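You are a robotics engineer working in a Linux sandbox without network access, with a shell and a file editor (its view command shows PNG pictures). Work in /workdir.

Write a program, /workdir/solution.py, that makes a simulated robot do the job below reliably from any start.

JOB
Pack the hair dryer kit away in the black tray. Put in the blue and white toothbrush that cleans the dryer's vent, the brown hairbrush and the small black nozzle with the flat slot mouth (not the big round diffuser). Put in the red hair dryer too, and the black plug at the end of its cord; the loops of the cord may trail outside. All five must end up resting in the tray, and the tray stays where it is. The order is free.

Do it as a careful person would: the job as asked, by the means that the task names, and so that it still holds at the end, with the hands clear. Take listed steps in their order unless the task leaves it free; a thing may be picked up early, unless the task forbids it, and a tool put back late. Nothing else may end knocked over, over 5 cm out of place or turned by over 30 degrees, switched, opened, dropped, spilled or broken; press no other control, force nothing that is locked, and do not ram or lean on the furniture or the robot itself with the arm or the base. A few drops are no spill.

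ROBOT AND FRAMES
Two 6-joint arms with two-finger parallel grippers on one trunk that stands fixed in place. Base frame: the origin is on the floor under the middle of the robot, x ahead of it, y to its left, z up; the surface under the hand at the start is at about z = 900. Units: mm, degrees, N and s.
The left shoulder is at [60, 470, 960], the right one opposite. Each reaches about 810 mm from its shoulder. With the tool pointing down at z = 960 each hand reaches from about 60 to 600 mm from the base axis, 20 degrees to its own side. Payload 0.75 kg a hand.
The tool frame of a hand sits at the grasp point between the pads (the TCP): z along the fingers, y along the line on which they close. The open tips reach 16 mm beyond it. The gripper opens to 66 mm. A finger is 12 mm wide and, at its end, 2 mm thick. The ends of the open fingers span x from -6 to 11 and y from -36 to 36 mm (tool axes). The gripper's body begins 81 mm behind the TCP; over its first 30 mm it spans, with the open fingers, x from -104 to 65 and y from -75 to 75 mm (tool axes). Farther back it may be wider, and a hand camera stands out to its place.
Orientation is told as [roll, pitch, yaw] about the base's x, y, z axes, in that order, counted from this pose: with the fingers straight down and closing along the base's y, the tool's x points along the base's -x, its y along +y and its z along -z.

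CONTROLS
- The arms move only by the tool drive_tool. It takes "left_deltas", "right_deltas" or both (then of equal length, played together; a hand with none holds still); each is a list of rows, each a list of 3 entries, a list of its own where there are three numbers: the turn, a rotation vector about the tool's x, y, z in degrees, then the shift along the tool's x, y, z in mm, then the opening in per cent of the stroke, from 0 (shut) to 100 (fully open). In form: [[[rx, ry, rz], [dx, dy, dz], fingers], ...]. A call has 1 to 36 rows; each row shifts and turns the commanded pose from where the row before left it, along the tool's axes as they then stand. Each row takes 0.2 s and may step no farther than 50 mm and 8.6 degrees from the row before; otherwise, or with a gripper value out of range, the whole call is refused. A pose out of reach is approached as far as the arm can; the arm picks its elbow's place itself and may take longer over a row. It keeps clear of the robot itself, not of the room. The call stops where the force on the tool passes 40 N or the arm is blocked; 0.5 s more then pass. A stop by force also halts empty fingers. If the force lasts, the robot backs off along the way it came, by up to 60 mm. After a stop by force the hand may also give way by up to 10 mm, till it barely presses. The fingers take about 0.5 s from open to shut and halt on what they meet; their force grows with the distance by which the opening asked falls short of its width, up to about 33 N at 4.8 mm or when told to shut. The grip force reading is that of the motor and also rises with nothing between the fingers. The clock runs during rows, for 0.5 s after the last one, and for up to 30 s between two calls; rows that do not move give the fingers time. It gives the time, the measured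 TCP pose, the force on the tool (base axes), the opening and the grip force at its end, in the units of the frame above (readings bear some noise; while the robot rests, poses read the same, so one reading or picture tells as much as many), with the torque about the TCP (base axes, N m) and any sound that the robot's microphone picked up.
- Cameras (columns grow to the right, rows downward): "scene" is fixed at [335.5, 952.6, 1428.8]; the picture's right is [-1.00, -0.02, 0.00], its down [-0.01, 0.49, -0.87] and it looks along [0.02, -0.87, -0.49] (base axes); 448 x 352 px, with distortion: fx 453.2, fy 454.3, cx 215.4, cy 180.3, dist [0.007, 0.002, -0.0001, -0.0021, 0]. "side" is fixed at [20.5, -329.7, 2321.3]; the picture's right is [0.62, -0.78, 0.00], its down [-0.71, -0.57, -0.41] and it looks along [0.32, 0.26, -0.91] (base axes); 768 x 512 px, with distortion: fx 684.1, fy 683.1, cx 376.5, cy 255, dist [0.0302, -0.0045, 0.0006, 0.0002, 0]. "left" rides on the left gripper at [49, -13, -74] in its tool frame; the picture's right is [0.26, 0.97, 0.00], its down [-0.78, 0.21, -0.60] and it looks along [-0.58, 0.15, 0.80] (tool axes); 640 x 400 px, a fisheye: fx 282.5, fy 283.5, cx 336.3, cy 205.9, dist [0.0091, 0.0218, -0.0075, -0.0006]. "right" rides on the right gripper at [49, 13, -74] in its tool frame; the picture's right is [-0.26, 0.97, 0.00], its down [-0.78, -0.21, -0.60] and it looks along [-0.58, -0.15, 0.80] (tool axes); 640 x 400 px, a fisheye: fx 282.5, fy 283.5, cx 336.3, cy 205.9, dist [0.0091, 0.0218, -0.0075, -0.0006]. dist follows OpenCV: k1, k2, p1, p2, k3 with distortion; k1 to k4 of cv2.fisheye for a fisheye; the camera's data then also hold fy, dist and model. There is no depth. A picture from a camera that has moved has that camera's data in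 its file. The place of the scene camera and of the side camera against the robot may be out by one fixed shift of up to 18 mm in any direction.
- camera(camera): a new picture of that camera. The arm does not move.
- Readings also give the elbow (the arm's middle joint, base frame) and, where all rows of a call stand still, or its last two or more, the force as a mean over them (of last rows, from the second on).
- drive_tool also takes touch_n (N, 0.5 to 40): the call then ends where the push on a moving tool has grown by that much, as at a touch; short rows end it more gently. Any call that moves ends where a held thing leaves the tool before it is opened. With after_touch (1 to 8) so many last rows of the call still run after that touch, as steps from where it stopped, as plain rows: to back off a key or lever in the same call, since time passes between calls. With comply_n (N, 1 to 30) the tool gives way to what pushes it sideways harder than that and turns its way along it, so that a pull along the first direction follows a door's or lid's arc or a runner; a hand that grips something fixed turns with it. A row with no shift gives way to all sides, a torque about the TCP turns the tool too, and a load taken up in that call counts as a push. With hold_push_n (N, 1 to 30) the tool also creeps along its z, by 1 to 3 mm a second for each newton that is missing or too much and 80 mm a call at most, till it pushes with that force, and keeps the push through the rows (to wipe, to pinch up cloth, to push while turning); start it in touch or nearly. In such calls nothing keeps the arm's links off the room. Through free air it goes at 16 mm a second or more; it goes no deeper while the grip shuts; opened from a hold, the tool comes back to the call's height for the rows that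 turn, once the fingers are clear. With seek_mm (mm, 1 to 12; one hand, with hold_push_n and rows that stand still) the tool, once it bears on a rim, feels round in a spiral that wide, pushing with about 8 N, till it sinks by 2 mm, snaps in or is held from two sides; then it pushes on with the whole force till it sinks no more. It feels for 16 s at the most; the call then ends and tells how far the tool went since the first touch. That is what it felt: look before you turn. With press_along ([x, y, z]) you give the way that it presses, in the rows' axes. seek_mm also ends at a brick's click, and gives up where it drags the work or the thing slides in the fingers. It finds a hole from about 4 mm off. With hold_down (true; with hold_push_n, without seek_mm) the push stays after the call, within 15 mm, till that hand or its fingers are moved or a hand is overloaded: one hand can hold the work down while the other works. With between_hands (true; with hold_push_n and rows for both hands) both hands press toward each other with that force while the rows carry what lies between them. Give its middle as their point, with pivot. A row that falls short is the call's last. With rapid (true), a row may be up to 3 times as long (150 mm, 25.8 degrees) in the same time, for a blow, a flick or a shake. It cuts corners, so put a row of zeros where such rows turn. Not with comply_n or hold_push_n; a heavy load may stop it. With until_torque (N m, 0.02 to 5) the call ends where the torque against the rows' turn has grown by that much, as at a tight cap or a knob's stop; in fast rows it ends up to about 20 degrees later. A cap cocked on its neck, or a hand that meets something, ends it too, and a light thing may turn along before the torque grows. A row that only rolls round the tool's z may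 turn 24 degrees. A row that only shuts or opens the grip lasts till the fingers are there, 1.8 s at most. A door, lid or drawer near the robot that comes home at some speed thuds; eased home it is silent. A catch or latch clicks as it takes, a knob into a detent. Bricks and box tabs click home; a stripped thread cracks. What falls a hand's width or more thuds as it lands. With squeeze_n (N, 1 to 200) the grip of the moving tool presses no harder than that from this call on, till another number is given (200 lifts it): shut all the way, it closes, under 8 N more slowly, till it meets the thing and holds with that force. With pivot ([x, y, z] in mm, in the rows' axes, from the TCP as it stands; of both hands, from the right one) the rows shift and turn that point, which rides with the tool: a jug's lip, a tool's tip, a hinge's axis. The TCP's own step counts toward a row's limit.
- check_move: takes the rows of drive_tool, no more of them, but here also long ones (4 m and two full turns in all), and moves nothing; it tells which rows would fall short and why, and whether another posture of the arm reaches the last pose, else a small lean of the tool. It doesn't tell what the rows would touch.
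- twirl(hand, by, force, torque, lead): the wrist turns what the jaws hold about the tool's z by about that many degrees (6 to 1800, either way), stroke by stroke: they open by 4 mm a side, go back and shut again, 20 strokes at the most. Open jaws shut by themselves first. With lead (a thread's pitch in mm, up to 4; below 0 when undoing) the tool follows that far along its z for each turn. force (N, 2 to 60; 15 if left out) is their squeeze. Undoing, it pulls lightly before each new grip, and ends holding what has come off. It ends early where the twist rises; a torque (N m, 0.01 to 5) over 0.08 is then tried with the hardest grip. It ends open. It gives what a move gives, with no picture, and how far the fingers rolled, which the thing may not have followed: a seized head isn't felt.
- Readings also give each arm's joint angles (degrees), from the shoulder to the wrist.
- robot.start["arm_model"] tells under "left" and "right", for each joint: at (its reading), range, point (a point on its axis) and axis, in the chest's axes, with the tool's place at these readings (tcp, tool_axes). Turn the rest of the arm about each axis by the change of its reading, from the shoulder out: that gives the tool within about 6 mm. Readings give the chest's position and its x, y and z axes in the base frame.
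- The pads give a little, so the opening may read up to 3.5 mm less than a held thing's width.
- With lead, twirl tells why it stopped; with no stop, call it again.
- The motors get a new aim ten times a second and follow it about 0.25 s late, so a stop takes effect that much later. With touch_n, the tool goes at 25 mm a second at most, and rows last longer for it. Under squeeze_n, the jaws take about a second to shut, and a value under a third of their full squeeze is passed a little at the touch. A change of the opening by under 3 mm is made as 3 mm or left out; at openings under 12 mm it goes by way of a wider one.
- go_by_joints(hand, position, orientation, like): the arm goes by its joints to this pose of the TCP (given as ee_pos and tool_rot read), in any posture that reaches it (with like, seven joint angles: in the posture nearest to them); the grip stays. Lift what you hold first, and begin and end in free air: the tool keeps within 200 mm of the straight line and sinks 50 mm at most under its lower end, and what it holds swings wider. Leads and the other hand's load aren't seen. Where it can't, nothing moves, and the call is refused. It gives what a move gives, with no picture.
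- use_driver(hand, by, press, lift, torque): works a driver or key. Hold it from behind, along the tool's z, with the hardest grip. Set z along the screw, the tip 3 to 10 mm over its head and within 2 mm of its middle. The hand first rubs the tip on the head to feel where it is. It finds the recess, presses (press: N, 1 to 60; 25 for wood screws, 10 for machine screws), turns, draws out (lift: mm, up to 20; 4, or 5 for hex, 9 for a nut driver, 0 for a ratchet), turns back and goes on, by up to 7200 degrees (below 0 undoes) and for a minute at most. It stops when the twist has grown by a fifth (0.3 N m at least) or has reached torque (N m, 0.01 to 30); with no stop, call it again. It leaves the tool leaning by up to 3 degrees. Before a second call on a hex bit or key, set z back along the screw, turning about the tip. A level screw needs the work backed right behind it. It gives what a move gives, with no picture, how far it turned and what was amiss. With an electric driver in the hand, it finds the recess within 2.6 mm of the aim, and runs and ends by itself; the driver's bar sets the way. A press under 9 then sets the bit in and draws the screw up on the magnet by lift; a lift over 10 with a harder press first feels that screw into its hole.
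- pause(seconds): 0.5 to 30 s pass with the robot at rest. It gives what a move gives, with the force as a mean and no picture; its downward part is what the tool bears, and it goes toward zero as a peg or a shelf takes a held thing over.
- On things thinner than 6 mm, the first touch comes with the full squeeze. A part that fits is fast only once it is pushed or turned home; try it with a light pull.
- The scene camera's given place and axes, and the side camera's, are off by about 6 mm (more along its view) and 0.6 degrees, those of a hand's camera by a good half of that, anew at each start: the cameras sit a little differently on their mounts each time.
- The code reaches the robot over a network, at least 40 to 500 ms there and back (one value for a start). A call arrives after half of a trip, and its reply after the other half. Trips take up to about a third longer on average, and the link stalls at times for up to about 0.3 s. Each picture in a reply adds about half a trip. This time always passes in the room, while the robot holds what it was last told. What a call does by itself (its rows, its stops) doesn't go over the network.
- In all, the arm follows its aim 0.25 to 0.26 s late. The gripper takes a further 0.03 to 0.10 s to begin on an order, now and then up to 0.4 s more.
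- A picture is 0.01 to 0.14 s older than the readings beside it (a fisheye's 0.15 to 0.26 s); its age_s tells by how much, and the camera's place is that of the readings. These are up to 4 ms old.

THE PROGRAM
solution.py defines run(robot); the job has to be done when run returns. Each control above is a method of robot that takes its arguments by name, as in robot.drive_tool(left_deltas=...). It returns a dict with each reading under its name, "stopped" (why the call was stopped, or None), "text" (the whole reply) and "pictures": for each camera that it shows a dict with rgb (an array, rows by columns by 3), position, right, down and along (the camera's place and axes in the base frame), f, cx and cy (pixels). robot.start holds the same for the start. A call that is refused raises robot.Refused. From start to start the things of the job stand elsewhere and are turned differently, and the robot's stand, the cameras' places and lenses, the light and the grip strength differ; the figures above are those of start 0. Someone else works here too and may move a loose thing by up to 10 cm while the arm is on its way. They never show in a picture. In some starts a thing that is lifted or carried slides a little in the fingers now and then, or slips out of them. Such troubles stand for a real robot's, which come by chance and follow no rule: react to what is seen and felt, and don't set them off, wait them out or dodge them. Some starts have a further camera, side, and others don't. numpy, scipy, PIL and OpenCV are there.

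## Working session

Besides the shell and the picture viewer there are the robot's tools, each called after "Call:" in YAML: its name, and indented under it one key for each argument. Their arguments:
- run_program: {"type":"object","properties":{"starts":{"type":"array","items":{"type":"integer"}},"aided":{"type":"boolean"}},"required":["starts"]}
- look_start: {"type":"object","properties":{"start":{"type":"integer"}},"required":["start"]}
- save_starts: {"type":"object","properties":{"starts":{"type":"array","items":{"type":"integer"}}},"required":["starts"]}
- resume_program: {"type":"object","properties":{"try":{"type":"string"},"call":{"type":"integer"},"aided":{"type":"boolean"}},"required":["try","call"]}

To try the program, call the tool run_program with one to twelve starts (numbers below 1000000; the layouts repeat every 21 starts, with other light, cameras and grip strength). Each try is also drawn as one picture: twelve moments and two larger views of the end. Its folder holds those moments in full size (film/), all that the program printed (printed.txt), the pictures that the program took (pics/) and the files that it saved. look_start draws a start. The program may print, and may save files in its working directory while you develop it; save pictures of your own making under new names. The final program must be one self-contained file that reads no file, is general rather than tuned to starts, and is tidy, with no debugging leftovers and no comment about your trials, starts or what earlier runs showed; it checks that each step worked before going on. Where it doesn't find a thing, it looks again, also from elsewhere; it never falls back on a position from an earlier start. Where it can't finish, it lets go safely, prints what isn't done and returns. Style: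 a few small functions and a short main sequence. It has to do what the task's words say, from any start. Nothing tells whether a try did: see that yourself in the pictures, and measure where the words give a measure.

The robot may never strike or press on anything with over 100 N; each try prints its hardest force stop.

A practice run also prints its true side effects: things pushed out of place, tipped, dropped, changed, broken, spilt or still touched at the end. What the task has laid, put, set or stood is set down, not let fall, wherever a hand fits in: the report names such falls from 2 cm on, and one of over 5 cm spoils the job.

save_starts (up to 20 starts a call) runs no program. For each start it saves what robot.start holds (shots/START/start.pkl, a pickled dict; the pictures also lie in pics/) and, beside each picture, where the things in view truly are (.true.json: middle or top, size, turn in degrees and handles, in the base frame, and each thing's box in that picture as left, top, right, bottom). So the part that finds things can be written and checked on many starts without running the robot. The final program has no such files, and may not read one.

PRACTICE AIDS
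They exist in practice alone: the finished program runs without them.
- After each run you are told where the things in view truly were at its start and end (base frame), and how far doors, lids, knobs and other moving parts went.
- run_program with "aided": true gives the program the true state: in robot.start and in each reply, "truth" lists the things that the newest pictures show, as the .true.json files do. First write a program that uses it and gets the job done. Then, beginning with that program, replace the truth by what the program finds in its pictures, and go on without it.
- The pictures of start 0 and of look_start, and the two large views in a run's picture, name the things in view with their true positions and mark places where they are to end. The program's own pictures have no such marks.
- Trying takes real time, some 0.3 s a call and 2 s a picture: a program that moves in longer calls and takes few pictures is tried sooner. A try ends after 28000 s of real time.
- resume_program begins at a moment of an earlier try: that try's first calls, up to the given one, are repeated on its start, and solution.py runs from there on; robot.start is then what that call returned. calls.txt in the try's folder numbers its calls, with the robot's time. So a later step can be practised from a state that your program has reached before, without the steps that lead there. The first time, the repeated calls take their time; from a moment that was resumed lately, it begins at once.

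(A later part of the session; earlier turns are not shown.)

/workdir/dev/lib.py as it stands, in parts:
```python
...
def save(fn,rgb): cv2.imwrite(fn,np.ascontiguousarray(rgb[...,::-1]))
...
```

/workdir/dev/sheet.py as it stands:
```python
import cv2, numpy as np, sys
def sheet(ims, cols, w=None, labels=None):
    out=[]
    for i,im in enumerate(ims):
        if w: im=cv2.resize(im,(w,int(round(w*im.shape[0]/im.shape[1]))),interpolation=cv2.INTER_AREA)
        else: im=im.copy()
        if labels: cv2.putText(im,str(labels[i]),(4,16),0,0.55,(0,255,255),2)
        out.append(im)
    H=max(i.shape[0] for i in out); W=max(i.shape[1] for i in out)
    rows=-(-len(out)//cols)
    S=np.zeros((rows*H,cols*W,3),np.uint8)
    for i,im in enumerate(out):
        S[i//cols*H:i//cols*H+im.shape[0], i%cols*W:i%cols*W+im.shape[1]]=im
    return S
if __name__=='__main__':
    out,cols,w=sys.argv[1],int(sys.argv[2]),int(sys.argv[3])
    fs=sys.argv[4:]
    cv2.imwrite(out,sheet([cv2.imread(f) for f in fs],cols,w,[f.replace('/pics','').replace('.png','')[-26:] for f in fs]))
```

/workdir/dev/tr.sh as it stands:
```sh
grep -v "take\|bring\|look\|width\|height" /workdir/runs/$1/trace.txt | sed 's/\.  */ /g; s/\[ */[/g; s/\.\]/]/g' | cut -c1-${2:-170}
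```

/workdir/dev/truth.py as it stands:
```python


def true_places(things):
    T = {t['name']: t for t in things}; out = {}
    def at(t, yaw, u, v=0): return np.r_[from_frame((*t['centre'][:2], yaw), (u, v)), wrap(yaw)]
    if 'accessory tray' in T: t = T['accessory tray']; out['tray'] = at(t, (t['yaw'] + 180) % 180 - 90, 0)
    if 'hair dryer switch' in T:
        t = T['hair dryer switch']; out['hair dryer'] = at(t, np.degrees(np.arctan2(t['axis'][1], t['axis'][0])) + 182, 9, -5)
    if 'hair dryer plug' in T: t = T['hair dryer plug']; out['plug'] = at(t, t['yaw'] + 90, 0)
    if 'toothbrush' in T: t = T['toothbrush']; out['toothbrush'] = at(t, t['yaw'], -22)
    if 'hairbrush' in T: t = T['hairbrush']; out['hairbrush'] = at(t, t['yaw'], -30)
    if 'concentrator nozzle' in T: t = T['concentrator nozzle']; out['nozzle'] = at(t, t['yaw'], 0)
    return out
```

View /workdir/v/a.png

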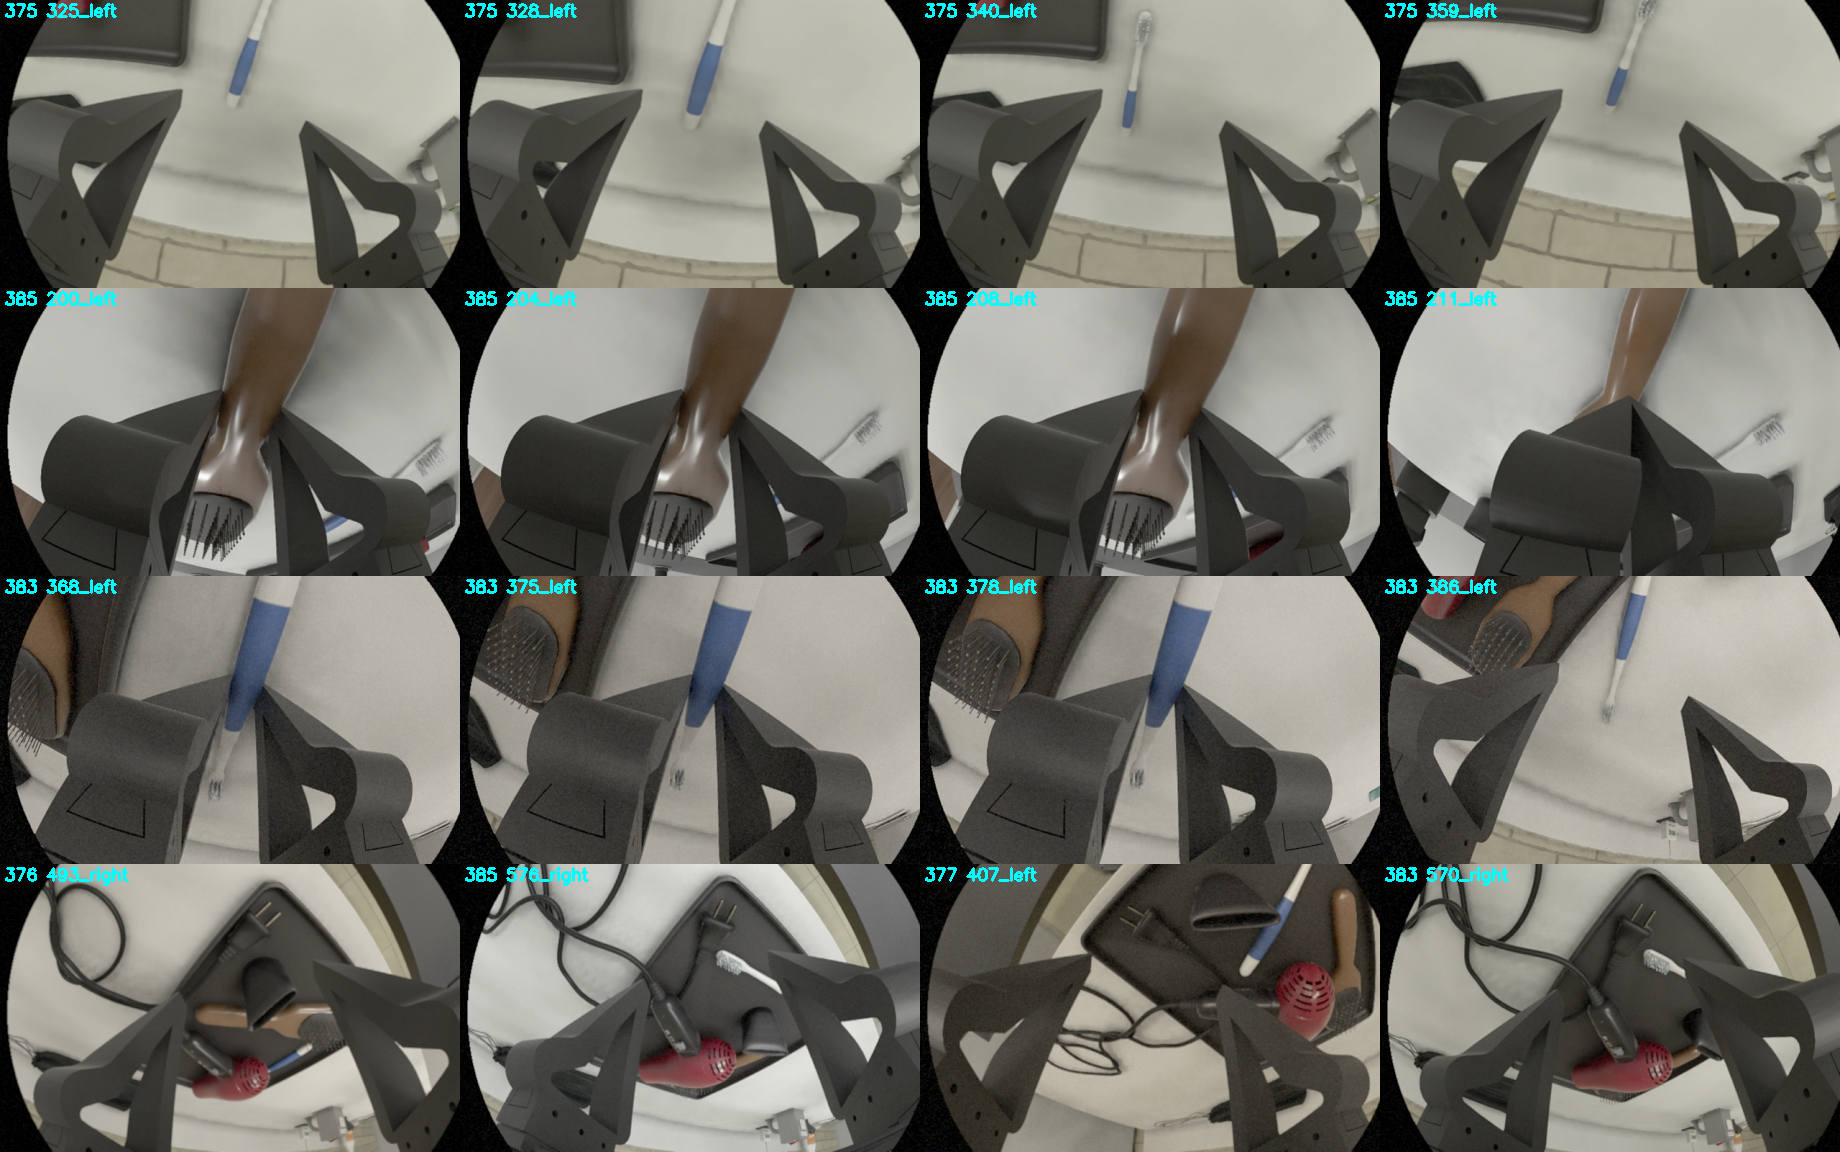

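Call:
run_program:
  starts: [386,387,388,389,390,391,392,393,394,403,406,415]
  aided: false

```text
start 386: the program ran to its end; ended at 751 s after 445 calls; force stops 0; side effects: none; picture: runs/040_start386/film.png
truly, at the start (base frame, mm): toothbrush middle [566.0, 301.0, 908.0], turned 9.0 degrees; accessory tray middle [520.0, 130.0, 910.0], turned -90.0 degrees; hairbrush middle [592.0, 493.0, 920.0], turned -93.0 degrees; concentrator nozzle middle [372.0, 342.0, 928.0], turned -166.0 degrees; hair dryer plug middle [426.0, -40.0, 909.0], turned 92.0 degrees; hair dryer middle [650.0, -336.0, 921.0], turned 130.0 degrees; hair dryer cord middle [491.0, -216.0, 905.0]
truly, at the end (base frame, mm): toothbrush middle [403.0, 150.0, 912.0], turned 121.0 degrees; accessory tray middle [517.0, 126.0, 910.0], turned -89.0 degrees; hairbrush middle [574.0, 208.0, 924.0], turned -9.0 degrees; concentrator nozzle middle [443.0, 182.0, 932.0], turned 122.0 degrees; hair dryer plug middle [381.0, 52.0, 912.0], turned 84.0 degrees; hair dryer middle [541.0, 75.0, 931.0], turned -112.0 degrees; outlet switch middle [696.0, 695.0, 1017.0], turned to -12.0 degrees (shut -12.0, open 12.0)
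truly, parts that move: outlet switch turns from -12 (shut) to 12 (open) degrees: -12 at the start, -12 to -12 on the way, -12 at the end; fan wheel turns from 0 (shut) to 360 (open) degrees: 0 at the start, -1.3 to 0 on the way, -0.9 at the end; hair dryer switch slides from 0 (shut) to 22 (open) mm: 0 at the start, 0 to 0 on the way, 0 at the end
Done: all five things lie in the tray.

start 387: the program ran to its end; ended at 832 s after 383 calls; force stops 0; side effects: none; picture: runs/040_start387/film.png
truly, at the start (base frame, mm): toothbrush middle [657.0, 277.0, 908.0], turned -172.0 degrees; accessory tray middle [520.0, 80.0, 910.0], turned -90.0 degrees; hairbrush middle [579.0, 412.0, 920.0], turned 5.0 degrees; concentrator nozzle middle [404.0, 272.0, 928.0], turned 103.0 degrees; hair dryer plug middle [426.0, -90.0, 909.0], turned 92.0 degrees; hair dryer middle [650.0, -386.0, 921.0], turned 130.0 degrees; hair dryer cord middle [491.0, -266.0, 905.0]
truly, at the end (base frame, mm): toothbrush middle [449.0, 140.0, 912.0], turned -180.0 degrees; accessory tray middle [520.0, 80.0, 910.0], turned -90.0 degrees; hairbrush middle [580.0, 162.0, 924.0], turned -10.0 degrees; concentrator nozzle middle [410.0, 79.0, 932.0], turned 179.0 degrees; hair dryer plug middle [416.0, -1.0, 913.0], turned 81.0 degrees; hair dryer middle [545.0, 31.0, 930.0], turned -104.0 degrees; hair dryer cord middle [460.0, -210.0, 909.0]
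truly, parts that move: hair dryer switch slides from 0 (shut) to 22 (open) mm: 0 at the start, 0 to 0 on the way, 0 at the end; fan wheel turns from 0 (shut) to 360 (open) degrees: 0 at the start, -3.6 to 0 on the way, -3.6 at the end; outlet switch turns from -12 (shut) to 12 (open) degrees: -12 at the start, -12 to -12 on the way, -12 at the end
Done: all five things lie in the tray.

start 388: the program ran to its end; ended at 858 s after 462 calls; force stops 0; side effects: none; picture: runs/040_start388/film.png
truly, at the start (base frame, mm): toothbrush middle [632.0, 270.0, 908.0], turned 163.0 degrees; accessory tray middle [520.0, 80.0, 910.0], turned -90.0 degrees; hairbrush middle [381.0, 432.0, 920.0], turned 46.0 degrees; concentrator nozzle middle [484.0, 272.0, 928.0], turned 120.0 degrees; hair dryer plug middle [426.0, -90.0, 909.0], turned 92.0 degrees; hair dryer middle [650.0, -386.0, 921.0], turned 130.0 degrees; hair dryer cord middle [490.0, -266.0, 905.0]
truly, at the end (base frame, mm): toothbrush middle [387.0, 97.0, 912.0], turned -100.0 degrees; accessory tray middle [520.0, 80.0, 910.0], turned -90.0 degrees; hairbrush middle [543.0, 169.0, 924.0], turned 180.0 degrees; concentrator nozzle middle [431.0, 55.0, 932.0], turned -29.0 degrees; hair dryer plug middle [414.0, 0.0, 912.0], turned 87.0 degrees; hair dryer middle [531.0, 26.0, 929.0], turned -104.0 degrees; hair dryer cord middle [454.0, -210.0, 909.0]; outlet switch middle [696.0, 645.0, 1017.0], turned to -12.0 degrees (shut -12.0, open 12.0)
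truly, parts that move: outlet switch turns from -12 (shut) to 12 (open) degrees: -12 at the start, -12 to -12 on the way, -12 at the end; hair dryer switch slides from 0 (shut) to 22 (open) mm: 0 at the start, 0 to 0 on the way, 0 at the end; fan wheel turns from 0 (shut) to 360 (open) degrees: 0 at the start, -3.2 to 0.3 on the way, -3.2 at the end
Done: all five things lie in the tray.

start 389: the program ran to its end; ended at 760 s after 457 calls; force stops 0; side effects: none; picture: runs/040_start389/film.png
truly, at the start (base frame, mm): toothbrush middle [631.0, 320.0, 908.0], turned -11.0 degrees; accessory tray middle [447.0, 137.0, 910.0], turned 91.0 degrees; hairbrush middle [397.0, 476.0, 920.0], turned 23.0 degrees; concentrator nozzle middle [444.0, 331.0, 928.0], turned -83.0 degrees; hair dryer plug middle [426.0, -40.0, 909.0], turned 92.0 degrees; hair dryer middle [650.0, -336.0, 921.0], turned 130.0 degrees; hair dryer cord middle [491.0, -216.0, 905.0]
truly, at the end (base frame, mm): toothbrush middle [352.0, 164.0, 912.0], turned -48.0 degrees; accessory tray middle [447.0, 136.0, 910.0], turned 91.0 degrees; hairbrush middle [481.0, 224.0, 924.0], turned -178.0 degrees; concentrator nozzle middle [328.0, 112.0, 932.0], turned 120.0 degrees; hair dryer plug middle [325.0, 53.0, 912.0], turned 103.0 degrees; hair dryer middle [482.0, 83.0, 930.0], turned -110.0 degrees; hair dryer cord middle [405.0, -144.0, 909.0]; outlet switch middle [696.0, 695.0, 1017.0], turned to -12.0 degrees (shut -12.0, open 12.0); fan wheel middle [458.0, 144.0, 943.0], turned to -2.1 degrees (shut 0.0, open 360.0)
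truly, parts that move: outlet switch turns from -12 (shut) to 12 (open) degrees: -12 at the start, -12 to -12 on the way, -12 at the end; hair dryer switch slides from 0 (shut) to 22 (open) mm: 0 at the start, 0 to 0 on the way, 0 at the end; fan wheel turns from 0 (shut) to 360 (open) degrees: -2.1 at the start, -2.8 to -1.8 on the way, -2.1 at the end
Done: all five things lie in the tray.

start 390: the program ran to its end; ended at 734 s after 391 calls; force stops 0; side effects: none; picture: runs/040_start390/film.png
truly, at the start (base frame, mm): toothbrush middle [588.0, 359.0, 908.0], turned 11.0 degrees; accessory tray middle [520.0, 130.0, 910.0], turned -90.0 degrees; hairbrush middle [518.0, 559.0, 920.0], turned -53.0 degrees; concentrator nozzle middle [369.0, 315.0, 928.0], turned 178.0 degrees; hair dryer plug middle [426.0, -40.0, 909.0], turned 92.0 degrees; hair dryer middle [650.0, -336.0, 921.0], turned 130.0 degrees; hair dryer cord middle [491.0, -216.0, 905.0]
truly, at the end (base frame, mm): toothbrush middle [451.0, 229.0, 912.0], turned 0.0 degrees; accessory tray middle [520.0, 130.0, 910.0], turned -90.0 degrees; hairbrush middle [567.0, 206.0, 924.0], turned 0.0 degrees; concentrator nozzle middle [402.0, 151.0, 932.0], turned -128.0 degrees; hair dryer plug middle [383.0, 82.0, 913.0], turned 94.0 degrees; hair dryer middle [522.0, 76.0, 930.0], turned -112.0 degrees
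truly, parts that move: outlet switch turns from -12 (shut) to 12 (open) degrees: -12 at the start, -12 to -12 on the way, -12 at the end; fan wheel turns from 0 (shut) to 360 (open) degrees: 0 at the start, -8.5 to 0 on the way, -8.2 at the end; hair dryer switch slides from 0 (shut) to 22 (open) mm: 0 at the start, 0 to 0 on the way, 0 at the end
Done: all five things lie in the tray.

start 391: the program ran to its end; ended at 804 s after 431 calls; force stops 0; side effects: none; picture: runs/040_start391/film.png
truly, at the start (base frame, mm): toothbrush middle [543.0, 272.0, 908.0], turned 162.0 degrees; accessory tray middle [520.0, 80.0, 910.0], turned -90.0 degrees; hairbrush middle [569.0, 448.0, 920.0], turned -51.0 degrees; concentrator nozzle middle [406.0, 372.0, 928.0], turned -71.0 degrees; hair dryer plug middle [426.0, -90.0, 909.0], turned 92.0 degrees; hair dryer middle [650.0, -386.0, 921.0], turned 130.0 degrees; hair dryer cord middle [491.0, -266.0, 905.0]
truly, at the end (base frame, mm): toothbrush middle [437.0, 91.0, 912.0], turned -80.0 degrees; accessory tray middle [520.0, 78.0, 910.0], turned -90.0 degrees; hairbrush middle [577.0, 163.0, 924.0], turned -9.0 degrees; concentrator nozzle middle [389.0, 56.0, 932.0], turned 59.0 degrees; hair dryer plug middle [399.0, -14.0, 913.0], turned 91.0 degrees; hair dryer middle [535.0, 36.0, 930.0], turned -110.0 degrees; hair dryer cord middle [453.0, -210.0, 910.0]; outlet switch middle [696.0, 645.0, 1017.0], turned to -12.0 degrees (shut -12.0, open 12.0)
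truly, parts that move: hair dryer switch slides from 0 (shut) to 22 (open) mm: 0 at the start, 0 to 0 on the way, 0 at the end; outlet switch turns from -12 (shut) to 12 (open) degrees: -12 at the start, -12 to -12 on the way, -12 at the end; fan wheel turns from 0 (shut) to 360 (open) degrees: 0 at the start, -1.9 to 1.4 on the way, -0.2 at the end
Done: all five things lie in the tray.

start 392: the program ran to its end; ended at 758 s after 362 calls; force stops 0; side effects: none; picture: runs/040_start392/film.png
truly, at the start (base frame, mm): toothbrush middle [516.0, 233.0, 908.0], turned -11.0 degrees; accessory tray middle [470.0, 30.0, 910.0], turned -90.0 degrees; hairbrush middle [474.0, 451.0, 920.0], turned -122.0 degrees; concentrator nozzle middle [292.0, 235.0, 928.0], turned -85.0 degrees; hair dryer plug middle [376.0, -140.0, 909.0], turned 92.0 degrees; hair dryer middle [600.0, -436.0, 921.0], turned 130.0 degrees; hair dryer cord middle [441.0, -316.0, 905.0]
truly, at the end (base frame, mm): toothbrush middle [484.0, 120.0, 912.0], turned 0.0 degrees; accessory tray middle [470.0, 30.0, 910.0], turned -90.0 degrees; hairbrush middle [400.0, 29.0, 924.0], turned -61.0 degrees; concentrator nozzle middle [347.0, -25.0, 932.0], turned -27.0 degrees; hair dryer plug middle [341.0, -85.0, 916.0], turned 86.0 degrees; hair dryer middle [539.0, 0.0, 930.0], turned -95.0 degrees; hair dryer cord middle [427.0, -281.0, 909.0]; outlet switch middle [646.0, 595.0, 1017.0], turned to -12.0 degrees (shut -12.0, open 12.0)
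truly, parts that move: hair dryer switch slides from 0 (shut) to 22 (open) mm: 0 at the start, 0 to 0 on the way, 0 at the end; outlet switch turns from -12 (shut) to 12 (open) degrees: -12 at the start, -12 to -12 on the way, -12 at the end; fan wheel turns from 0 (shut) to 360 (open) degrees: -0.4 at the start, -0.4 to -0.4 on the way, -0.4 at the end
Done: all five things lie in the tray.

start 393: the program ran to its end; ended at 701 s after 394 calls; force stops 0; side effects: none; picture: runs/040_start393/film.png
truly, at the start (base frame, mm): toothbrush middle [648.0, 315.0, 908.0], turned 14.0 degrees; accessory tray middle [520.0, 130.0, 910.0], turned -90.0 degrees; hairbrush middle [517.0, 502.0, 920.0], turned 29.0 degrees; concentrator nozzle middle [344.0, 317.0, 928.0], turned -138.0 degrees; hair dryer plug middle [426.0, -40.0, 909.0], turned 92.0 degrees; hair dryer middle [650.0, -336.0, 921.0], turned 130.0 degrees; hair dryer cord middle [491.0, -216.0, 905.0]
truly, at the end (base frame, mm): toothbrush middle [448.0, 197.0, 912.0], turned 1.0 degrees; accessory tray middle [520.0, 129.0, 910.0], turned -90.0 degrees; hairbrush middle [566.0, 214.0, 924.0], turned -9.0 degrees; concentrator nozzle middle [420.0, 124.0, 932.0], turned -119.0 degrees; hair dryer plug middle [375.0, 67.0, 912.0], turned 95.0 degrees; hair dryer middle [535.0, 85.0, 930.0], turned -115.0 degrees; outlet switch middle [696.0, 695.0, 1017.0], turned to -12.0 degrees (shut -12.0, open 12.0)
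truly, parts that move: outlet switch turns from -12 (shut) to 12 (open) degrees: -12 at the start, -12 to -12 on the way, -12 at the end; hair dryer switch slides from 0 (shut) to 22 (open) mm: 0 at the start, 0 to 0 on the way, 0 at the end; fan wheel turns from 0 (shut) to 360 (open) degrees: -0.7 at the start, -0.7 to 4.9 on the way, 4.9 at the end
Trying again: the hairbrush is not where it was.
Done: all five things lie in the tray.

start 394: the program ran to its end; ended at 870 s after 466 calls; force stops 0; side effects: none; picture: runs/040_start394/film.png
truly, at the start (base frame, mm): toothbrush middle [482.0, 215.0, 908.0], turned 173.0 degrees; accessory tray middle [470.0, 30.0, 910.0], turned -90.0 degrees; hairbrush middle [511.0, 382.0, 920.0], turned -68.0 degrees; concentrator nozzle middle [279.0, 234.0, 928.0], turned -109.0 degrees; hair dryer plug middle [376.0, -140.0, 909.0], turned 92.0 degrees; hair dryer middle [600.0, -436.0, 921.0], turned 130.0 degrees; hair dryer cord middle [441.0, -316.0, 905.0]
truly, at the end (base frame, mm): toothbrush middle [511.0, 120.0, 912.0], turned 0.0 degrees; accessory tray middle [470.0, 30.0, 910.0], turned -90.0 degrees; hairbrush middle [395.0, 36.0, 924.0], turned 120.0 degrees; concentrator nozzle middle [346.0, -11.0, 932.0], turned 91.0 degrees; hair dryer plug middle [339.0, -84.0, 915.0], turned 92.0 degrees; hair dryer middle [537.0, -1.0, 932.0], turned -96.0 degrees; hair dryer cord middle [430.0, -274.0, 910.0]; outlet switch middle [646.0, 595.0, 1017.0], turned to -12.0 degrees (shut -12.0, open 12.0)
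truly, parts that move: hair dryer switch slides from 0 (shut) to 22 (open) mm: 0 at the start, 0 to 0 on the way, 0 at the end; outlet switch turns from -12 (shut) to 12 (open) degrees: -12 at the start, -12 to -12 on the way, -12 at the end; right grey cupboard door turns from 0 (shut) to 108 (open) degrees: 0 at the start, 0 to 0 on the way, 0 at the end; fan wheel turns from 0 (shut) to 360 (open) degrees: 0.1 at the start, 0.1 to 0.5 on the way, 0.5 at the end
Done: all five things lie in the tray.

start 403: the program ran to its end; ended at 954 s after 454 calls; force stops 1, the hardest at 40 N; side effects: none; picture: runs/040_start403/film.png
truly, at the start (base frame, mm): toothbrush middle [575.0, 280.0, 908.0], turned 27.0 degrees; accessory tray middle [567.0, 79.0, 910.0], turned -89.0 degrees; hairbrush middle [501.0, 498.0, 920.0], turned -106.0 degrees; concentrator nozzle middle [419.0, 275.0, 928.0], turned 0.0 degrees; hair dryer plug middle [426.0, -90.0, 909.0], turned 92.0 degrees; hair dryer middle [650.0, -386.0, 921.0], turned 130.0 degrees; hair dryer cord middle [491.0, -266.0, 905.0]; outlet switch middle [696.0, 645.0, 1017.0], turned to -12.0 degrees (shut -12.0, open 12.0)
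truly, at the end (base frame, mm): toothbrush middle [500.0, 145.0, 912.0], turned -19.0 degrees; accessory tray middle [567.0, 74.0, 910.0], turned -89.0 degrees; hairbrush middle [613.0, 128.0, 924.0], turned -19.0 degrees; concentrator nozzle middle [447.0, 100.0, 932.0], turned 32.0 degrees; hair dryer plug middle [439.0, 34.0, 913.0], turned 84.0 degrees; hair dryer middle [554.0, 18.0, 930.0], turned -114.0 degrees; hair dryer cord middle [458.0, -190.0, 909.0]; outlet switch middle [696.0, 645.0, 1017.0], turned to -12.0 degrees (shut -12.0, open 12.0)
truly, parts that move: outlet switch turns from -12 (shut) to 12 (open) degrees: -12 at the start, -12 to -12 on the way, -12 at the end; hair dryer switch slides from 0 (shut) to 22 (open) mm: 0 at the start, 0 to 0 on the way, 0 at the end; fan wheel turns from 0 (shut) to 360 (open) degrees: -0.9 at the start, -0.9 to 6.3 on the way, 5.5 at the end; middle yellow cupboard door turns from 0 (shut) to 108 (open) degrees: 0 at the start, 0 to 0 on the way, 0 at the end
Trying again: the left arm was stopped in row 4 (left hand): the force on the tool passed its limit at 40 N (the readings are from after the stop); the commanded pose is now the measured one.
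Trying again: the toothbrush is not where it was.
Done: all five things lie in the tray.

start 406: the program ran to its end; ended at 849 s after 438 calls; force stops 1, the hardest at 40 N; side effects: none; picture: runs/040_start406/film.png
truly, at the start (base frame, mm): toothbrush middle [558.0, 246.0, 908.0], turned 8.0 degrees; accessory tray middle [470.0, 30.0, 910.0], turned -90.0 degrees; hairbrush middle [543.0, 379.0, 920.0], turned -156.0 degrees; concentrator nozzle middle [293.0, 341.0, 928.0], turned -118.0 degrees; hair dryer plug middle [376.0, -140.0, 909.0], turned 92.0 degrees; hair dryer middle [600.0, -436.0, 921.0], turned 130.0 degrees; comb middle [400.0, 950.0, 902.0], turned -90.0 degrees; hair dryer cord middle [440.0, -316.0, 905.0]; outlet switch middle [646.0, 595.0, 1017.0], turned to -12.0 degrees (shut -12.0, open 12.0); diffuser middle [700.0, 850.0, 939.0], turned -90.0 degrees
truly, at the end (base frame, mm): toothbrush middle [534.0, 113.0, 912.0], turned -11.0 degrees; accessory tray middle [470.0, 28.0, 910.0], turned -90.0 degrees; hairbrush middle [376.0, 28.0, 924.0], turned -61.0 degrees; concentrator nozzle middle [410.0, 90.0, 932.0], turned -29.0 degrees; hair dryer plug middle [334.0, -87.0, 915.0], turned 85.0 degrees; hair dryer middle [532.0, -17.0, 931.0], turned -100.0 degrees; hair dryer cord middle [419.0, -284.0, 910.0]; outlet switch middle [646.0, 595.0, 1017.0], turned to -12.0 degrees (shut -12.0, open 12.0)
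truly, parts that move: outlet switch turns from -12 (shut) to 12 (open) degrees: -12 at the start, -12 to -12 on the way, -12 at the end; hair dryer switch slides from 0 (shut) to 22 (open) mm: 0 at the start, 0 to 0 on the way, 0 at the end; fan wheel turns from 0 (shut) to 360 (open) degrees: 0.5 at the start, 0.3 to 0.5 on the way, 0.3 at the end
Trying again: the right arm was stopped in row 1 (right hand): the force on the tool passed its limit at 40 N (the readings are from after the stop); the commanded pose is now the measured one.
Trying again: the toothbrush is not in the fingers.
Done: all five things lie in the tray.

start 415: the program ran to its end; ended at 1214 s after 629 calls; force stops 0; side effects: none; picture: runs/040_start415/film.png
truly, at the start (base frame, mm): toothbrush middle [482.0, 215.0, 908.0], turned 173.0 degrees; accessory tray middle [470.0, 30.0, 910.0], turned -90.0 degrees; hairbrush middle [511.0, 382.0, 920.0], turned -68.0 degrees; concentrator nozzle middle [279.0, 234.0, 928.0], turned -109.0 degrees; hair dryer plug middle [376.0, -140.0, 909.0], turned 92.0 degrees; hair dryer middle [600.0, -436.0, 921.0], turned 130.0 degrees; hair dryer cord middle [441.0, -316.0, 905.0]
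truly, at the end (base frame, mm): toothbrush middle [499.0, 133.0, 912.0], turned -180.0 degrees; accessory tray middle [470.0, 30.0, 910.0], turned -90.0 degrees; hairbrush middle [401.0, 36.0, 924.0], turned 110.0 degrees; concentrator nozzle middle [350.0, -7.0, 932.0], turned 90.0 degrees; hair dryer plug middle [338.0, -85.0, 915.0], turned 87.0 degrees; hair dryer middle [535.0, 3.0, 931.0], turned -96.0 degrees; hair dryer cord middle [427.0, -275.0, 910.0]; outlet switch middle [646.0, 595.0, 1017.0], turned to -12.0 degrees (shut -12.0, open 12.0)
truly, parts that move: outlet switch turns from -12 (shut) to 12 (open) degrees: -12 at the start, -12 to -12 on the way, -12 at the end; hair dryer switch slides from 0 (shut) to 22 (open) mm: 0 at the start, 0 to 0 on the way, 0 at the end; right grey cupboard door turns from 0 (shut) to 108 (open) degrees: 0 at the start, 0 to 0 on the way, 0 at the end; fan wheel turns from 0 (shut) to 360 (open) degrees: -0.9 at the start, -0.9 to -0.8 on the way, -0.8 at the end
Done: all five things lie in the tray.
```

```bash
cd /workdir/dev; python - <<'E'
from lib import *
ims=[];lab=[]
for s in '392','394','406','415':
    f=sorted(glob.glob(f'/workdir/runs/040_start{s}/pics/*.png'),key=lambda f:int(f.split('/')[-1].split('_')[0]))[-1]
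    im=np.uint8(255*(cv2.imread(f)[...,::-1]/255.)**.55); ims.append(cv2.resize(im[0:260,160:560],None,fx=2,fy=2,interpolation=cv2.INTER_CUBIC)); lab.append(s+' '+f.split('/')[-1])
save('/workdir/v/a.png',sheet(ims,2,800,lab))
E
for s in 403 406 415; do echo $s; ls ../runs/040_start$s/pics | grep png | sort -n | tr '\n' ' ' | sed 's/.png//g; s/_left/L/g; s/_right/R/g'; echo; done; grep -v "drive_tool$\|pause$\|camera$" ../runs/040_start406/calls.txt
```

```text
403
000L 000R 000_scene 000_side 005L 009L 012L 016L 020L 025R 029R 033R 037R 041R 045R 049R 053R 057R 061R 067L 071L 074L 078L 082L 087R 091R 112R 116R 119R 123R 126R 131L 136R 139R 168R 172R 175R 178R 182R 187L 190L 193L 211L 214L 217L 220L 224L 227L 232R 235R 254R 257R 260R 264R 267R 272L 275L 278L 287L 291L 294L 297L 300L 303L 306L 309L 313L 316L 319L 322L 325L 328L 331L 334L 337L 341L 344L 347L 350L 360L 363L 367L 370L 373L 376L 380L 383L 387L 390L 397L 402L 405L 408L 411L 414L 417L 420L 423L 426L 429L 440L 443L 446L 449L 452L 456L 459L 462L 484L 487L 490L 493L 496L 500L 503L 
406
000L 000R 000_scene 000_side 005L 008L 012L 016L 020L 025R 029R 032R 037R 041R 044R 049R 052R 056R 060R 066L 070L 074L 078L 081L 086R 090R 104R 108R 111R 115R 118R 122R 126R 129R 153R 157R 160R 163R 167R 170R 174R 177R 208R 211R 214R 217R 221R 224R 229L 232L 240L 244L 247L 250L 253L 256L 259L 263L 266L 269L 272L 275L 278L 281L 285L 288L 291L 294L 297L 300L 303L 306L 317L 320L 323L 326L 330L 334R 339L 342L 353L 357L 360L 363L 366L 371R 375L 378L 386L 390L 393L 396L 399L 402L 405L 415L 419L 422L 425L 428L 433R 437L 440L 465L 468L 471L 474L 478L 481L 485R 
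415
000L 000R 000_scene 000_side 005L 008L 012L 016L 020L 025R 029R 032R 036R 040R 043R 047R 051R 055R 059R 065L 069L 072L 076L 080L 085R 089R 112R 115R 119R 122R 126R 129R 133R 136R 167R 171R 174R 177R 181R 184R 189L 192L 200L 204L 207L 210L 213L 216L 220L 223L 226L 229L 232L 235L 238L 242L 245L 248L 251L 254L 257L 260L 264L 267L 270L 273L 276L 279L 282L 286L 289L 292L 295L 298L 301L 304L 315L 318L 321L 324L 328L 332R 337L 340L 348L 352L 356L 359L 362L 372L 375L 379L 382L 385L 390R 394L 397L 410L 413L 416L 419L 423L 427R 432L 435L 447L 450L 454L 457L 460L 464R 469L 472L 484L 487L 491L 494L 497L 501R 506L 509L 521L 524L 527L 530L 534L 538R 542L 545L 558L 561L 564L 567L 570L 575R 579L 582L 589L 593L 596L 599L 610L 613L 616L 619L 622L 626R 631L 634L 663L 667L 670L 673L 676L 680R 683R 
```

View /workdir/v/a.png

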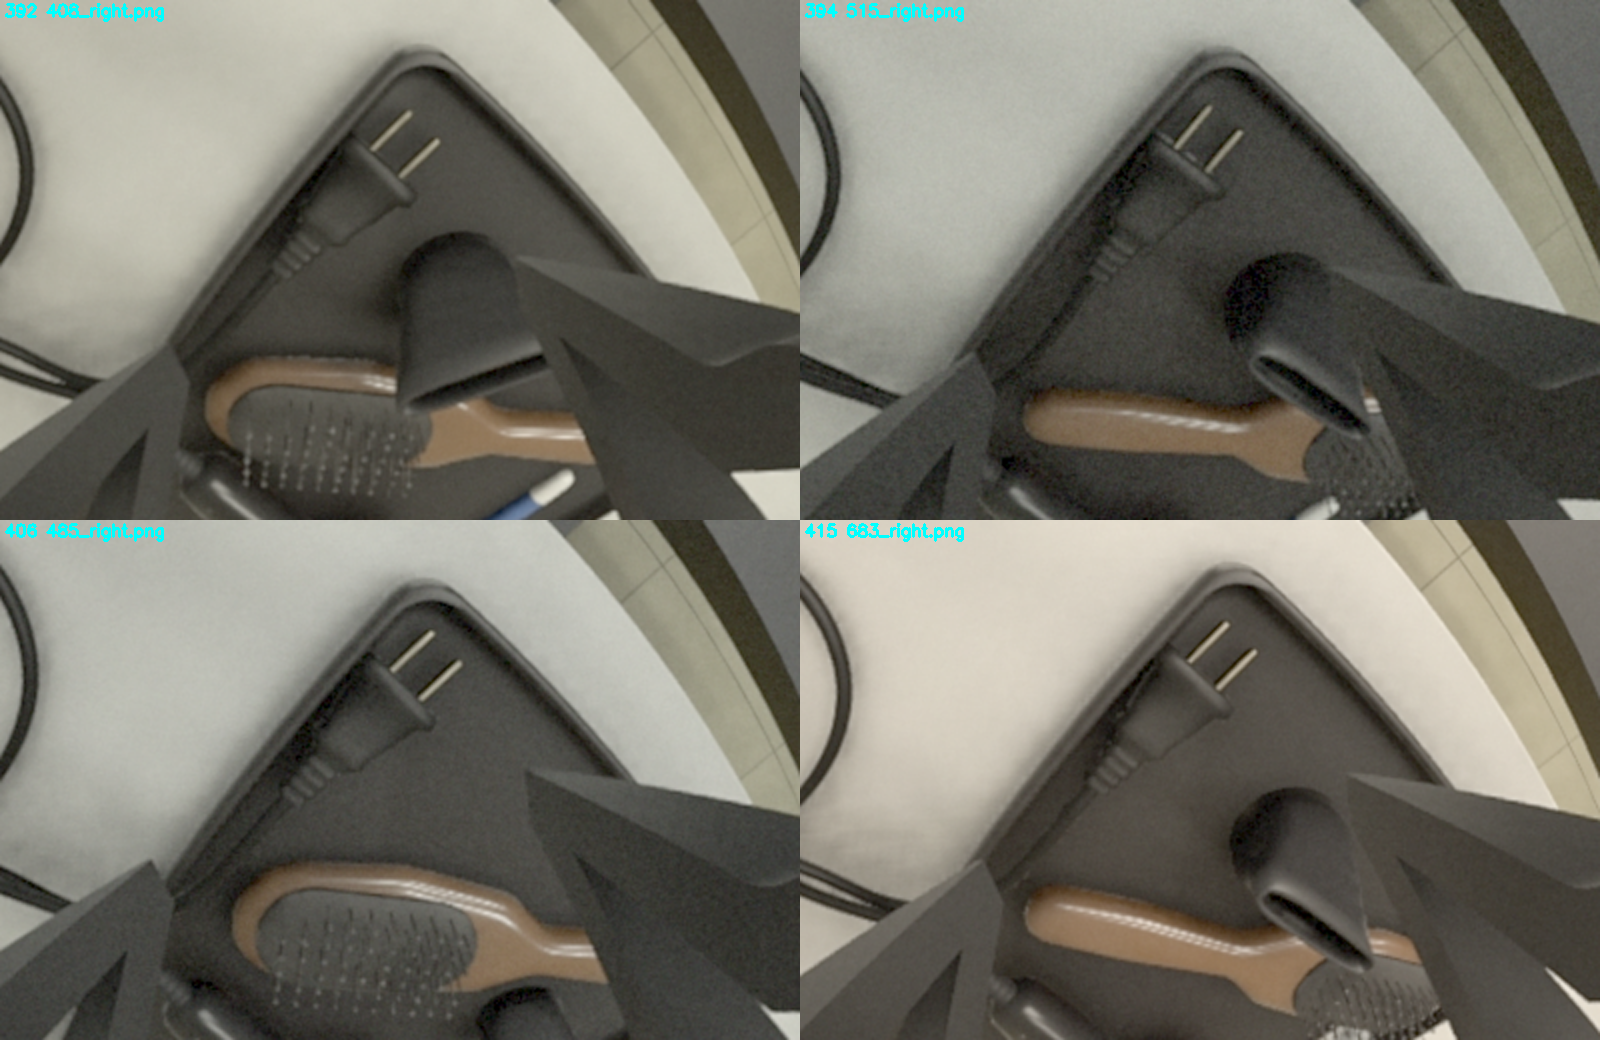

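```bash
cd /workdir; for d in 036_start208 036_start364 037_start196 037_start207; do echo == $d; bash dev/tr.sh $d | grep -E "PLAN|note plug" | cut -c1-110; done; cd dev; python - <<'E'
from lib import *
L=[('406',n) for n in('086_right','090_right','104_right','126_right','129_right','339_left','342_left','353_left')]+[('415',n) for n in('340_left','362_left','372_left','397_left','410_left','435_left','447_left','472_left','484_left','509_left','545_left','582_left')]
fs=[f'/workdir/runs/040_start{s}/pics/{n}.png' for s,n in L]
save('/workdir/v/a.png',sheet([np.uint8(255*(cv2.imread(f)[...,::-1]/255.)**.6) for f in fs],4,440,[f.split('start')[1].replace('/pics/',' ')[:-4] for f in fs]))
E
```

```text
== 036_start208
   note plug [376 -142 -178] TRUE [376 -140 -178] | 0.88 [376 -142 -178] 0.88 [376 -142 -178] 0.46 [318 -144 2
PLAN plug right 5.8 grasp [0 14.9 180 5 0 ] goal [358.5 -52.2 159.5] [-110 -80 159.5]
   note plug [376 -143 -178] TRUE [376 -140 -178] | 0.80 [376 -143 -178] 0.78 [376 -142 -178] 0.22 [387 -144 1
   note plug [376 -143 -178] TRUE [376 -140 -178] | 0.81 [376 -143 -178] 0.78 [376 -142 -178] 0.39 [318 -144 0
   note plug [349 -87 176] TRUE [351 -85 176] | 0.86 [349 -87 176] 0.66 [293 -83 -4] 0.63 [293 -82 -6]
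PLAN hair dryer right 12.8 grasp [0 23.7  0 35 -4 ] goal [499 6.3  74.4] [30 -20 74.4]
   note plug [348 -85 -178] TRUE [350 -84 -180] | 0.73 [348 -85 -178] 0.73 [348 -85 -178] 0.51 [294 -88 4]
PLAN hairbrush left 7.7 grasp [0 20.3 180 15 0 ] goal [409 7.4 119.3] [-60 -20 119.3]
   note plug [348 -86 -178] TRUE [350 -84 -180] | 0.73 [348 -86 -178] 0.73 [348 -85 -178] 0.50 [293 -85 -4]
PLAN hairbrush left 7.8 grasp [0 20.3 180 15 0 ] goal [409.3   7.7 119.4] [-60 -20 119.4]
   note plug [348 -85 -178] TRUE [350 -84 -180] | 0.74 [348 -85 -178] 0.73 [348 -86 -178] 0.48 [294 -86 -2]
PLAN toothbrush left 11.7 grasp [-50 15.7 180 10 0 ] goal [480.2 117.3  -0.5] [10 90 -0.5]
   note plug [349 -86 -178] TRUE [350 -84 -180] | 0.74 [349 -86 -178] 0.73 [349 -85 -178] 0.49 [294 -85 -4]
PLAN nozzle left 3.5 grasp [0 20.8 180 20 0 ] goal [358.9 -31.8 149.4] [-110 -60 149.4]
   note plug [348 -86 -180] TRUE [350 -84 -180] | 0.73 [348 -86 -180] 0.72 [348 -85 -178] 0.52 [294 -87 2]
== 036_start364
   note plug [383 -136 -178] TRUE [376 -140 -178] | 0.75 [383 -136 -178] 0.75 [383 -136 -178] 0.42 [384 -135 -
PLAN plug right 6.1 grasp [0 14.9 180 5 0 ] goal [354.3 -45.4 150.5] [-120 -80 150.5]
   note plug [382 -136 -176] TRUE [376 -140 -178] | 0.83 [382 -136 -176] 0.82 [382 -136 -176] 0.23 [426 -187 2
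   note plug [382 -138 -178] TRUE [376 -140 -178] | 0.80 [382 -138 -178] 0.80 [382 -138 -178] 0.45 [324 -140 4
   note plug [346 -81 174] TRUE [341 -85 173] | 0.77 [346 -81 174] 0.21 [389 -94 4] 0.20 [379 -95 176]
PLAN hair dryer right 13.0 grasp [0 23.7  0 35 4 ] goal [483.2   5.3  70.3] [10 -30 70.3]
   note plug [343 -78 -174] TRUE [338 -83 -176] | 0.49 [343 -78 -174] 0.46 [344 -79 -176] 0.24 [381 -169 0]
PLAN hairbrush left 33.9 grasp [8 22.5  0 5 -8 ] goal [493.1 125.3 350.4] [20 90 350.4]
   note plug [343 -78 -174] TRUE [338 -83 -176] | 0.54 [343 -78 -174] 0.54 [343 -78 -174] 0.24 [416 -171 172]
PLAN hairbrush left 20.7 grasp [8 22.5  0 5 -8 ] goal [492.6 126.1 350.7] [20 90 350.7]
   note plug [343 -78 -174] TRUE [338 -83 -176] | 0.56 [343 -78 -174] 0.55 [343 -78 -174] 0.27 [378 -169 2]
PLAN toothbrush left 1.5 grasp [0 14 180 0 0] goal [344.2  24.5 100.6] [-130 -10 100.6]
   note plug [343 -78 -174] TRUE [338 -83 -176] | 0.51 [343 -78 -174] 0.48 [343 -79 -174] 0.26 [374 -173 10]
PLAN nozzle left 0.0 grasp [0 19 0 0 0] goal [393.9  74.9 210.5] [-80 40 210.5]
   note plug [343 -78 -174] TRUE [338 -83 -176] | 0.48 [343 -78 -174] 0.48 [343 -78 -174] 0.24 [381 -169 0]
== 037_start196
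   note plug [382 -136 -178] TRUE [376 -140 -178] | 0.77 [382 -136 -178] 0.77 [382 -136 -178] 0.74 [381 -136 -
PLAN plug right 4.8 grasp [0 14 0 0 0] goal [363.5 -36.4 160.3] [-110 -70 160.3]
   note plug [380 -136 -178] TRUE [376 -140 -178] | 0.93 [380 -136 -178] 0.89 [380 -136 -178] 0.53 [322 -138 0
   note plug [380 -137 -178] TRUE [376 -140 -178] | 0.92 [380 -137 -178] 0.89 [380 -136 -178] 0.59 [321 -138 0
   note plug [356 -78 -180] TRUE [351 -81 178] | 0.63 [356 -78 -180] 0.44 [299 -77 0] 0.44 [299 -76 -4]
PLAN hair dryer right 15.4 grasp [0 23.5  0 25 4 ] goal [453.3  -6 60.2] [-20 -40 60.2]
   note plug [333 -44 -178] TRUE [327 -45 -170] | 0.47 [333 -44 -178] 0.26 [399 -125 86] 0.25 [454 -32 44]
PLAN hairbrush left 8.6 grasp [8 20.3 180 -5 4 ] goal [473 123.5 350.2] [-0 90 350.2]
   note plug [333 -42 -174] TRUE [327 -45 -170] | 0.48 [333 -42 -174] 0.48 [333 -42 -174] 0.24 [400 -123 86]
PLAN hairbrush left 3.9 grasp [0 20.7  0 5 -4 ] goal [482.8 114.6 350.3] [10 80 350.3]
   note plug [333 -42 -174] TRUE [327 -45 -170] | 0.50 [333 -42 -174] 0.50 [333 -42 -174] 0.24 [401 -123 86]
PLAN toothbrush left 10.2 grasp [0 14 0 0 0] goal [353.2  83.9 300.4] [-120 50 300.4]
   note plug [332 -42 -174] TRUE [327 -45 -170] | 0.51 [332 -42 -174] 0.50 [332 -43 -174] 0.25 [400 -123 86]
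PLAN nozzle left 7.6 grasp [0 20.5 -155 0 4 ] goal [343.1  13.6 330.3] [-130 -20 330.3]
   note plug [333 -41 -170] TRUE [327 -45 -170] | 0.51 [333 -41 -170] 0.51 [333 -41 -170] 0.24 [365 50 168]
== 037_start207
   note plug [384 -35 -178] TRUE [376 -40 -178] | 0.80 [384 -35 -178] 0.80 [384 -35 -178] 0.41 [385 -35 -178]
PLAN plug left 20.8 grasp [0 19.7 180 20 -8 ] goal [375.4  65.4 130.7] [-100 -70 130.7]
   note plug [386 -34 -178] TRUE [376 -40 -178] | 0.83 [386 -34 -178] 0.82 [386 -34 -178] 0.43 [328 -36 0]
   note plug [386 -34 -178] TRUE [376 -40 -178] | 0.83 [386 -34 -178] 0.83 [386 -34 -178] 0.46 [327 -38 4]
   note plug [357 22 176] TRUE [347 15 171] | 0.55 [357 22 176] 0.41 [301 36 -24] 0.33 [302 28 -10]
PLAN hair dryer right 21.5 grasp [0 28 0 40 12] goal [445.6  66.7  65.7] [-30 -70 65.7]
   note plug [355 20 178] TRUE [345 16 178] | 0.48 [355 20 178] 0.48 [355 20 178] 0.23 [300 23 -4]
PLAN hair dryer left 4.2 grasp [0 25.6   0 5 -12 ] goal [485 116.3  75.2] [10 -20 75.2]
   note plug [355 26 -164] TRUE [345 20 -167] | 0.54 [355 26 -164] 0.46 [356 22 -172] 0.25 [426 -62 -12]
PLAN hairbrush left 15.4 grasp [0 18 180 0 0] goal [344.5 114.9  70.8] [-130 -20 70.8]
PLAN hairbrush left 15.4 grasp [0 18 180 0 0] goal [344.5 114.9  70.8] [-130 -20 70.8]
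   note plug [355 24 -168] TRUE [345 20 -167] | 0.53 [355 24 -168] 0.52 [355 24 -168] 0.37 [308 24 70]
PLAN toothbrush left 15.8 grasp [0 16.8 180 20 0 ] goal [543.5 237.6 180.7] [70 100 180.7]
   note plug [354 23 -168] TRUE [345 19 -167] | 0.56 [354 23 -168] 0.54 [355 24 -168] 0.28 [425 -62 -12]
PLAN nozzle left 19.3 grasp [0 19 0 0 0] goal [415.1  96.2  30.8] [-60 -40 30.8]
   note plug [354 24 -168] TRUE [345 19 -167] | 0.53 [354 24 -168] 0.53 [354 23 -168] 0.36 [309 22 72]
```

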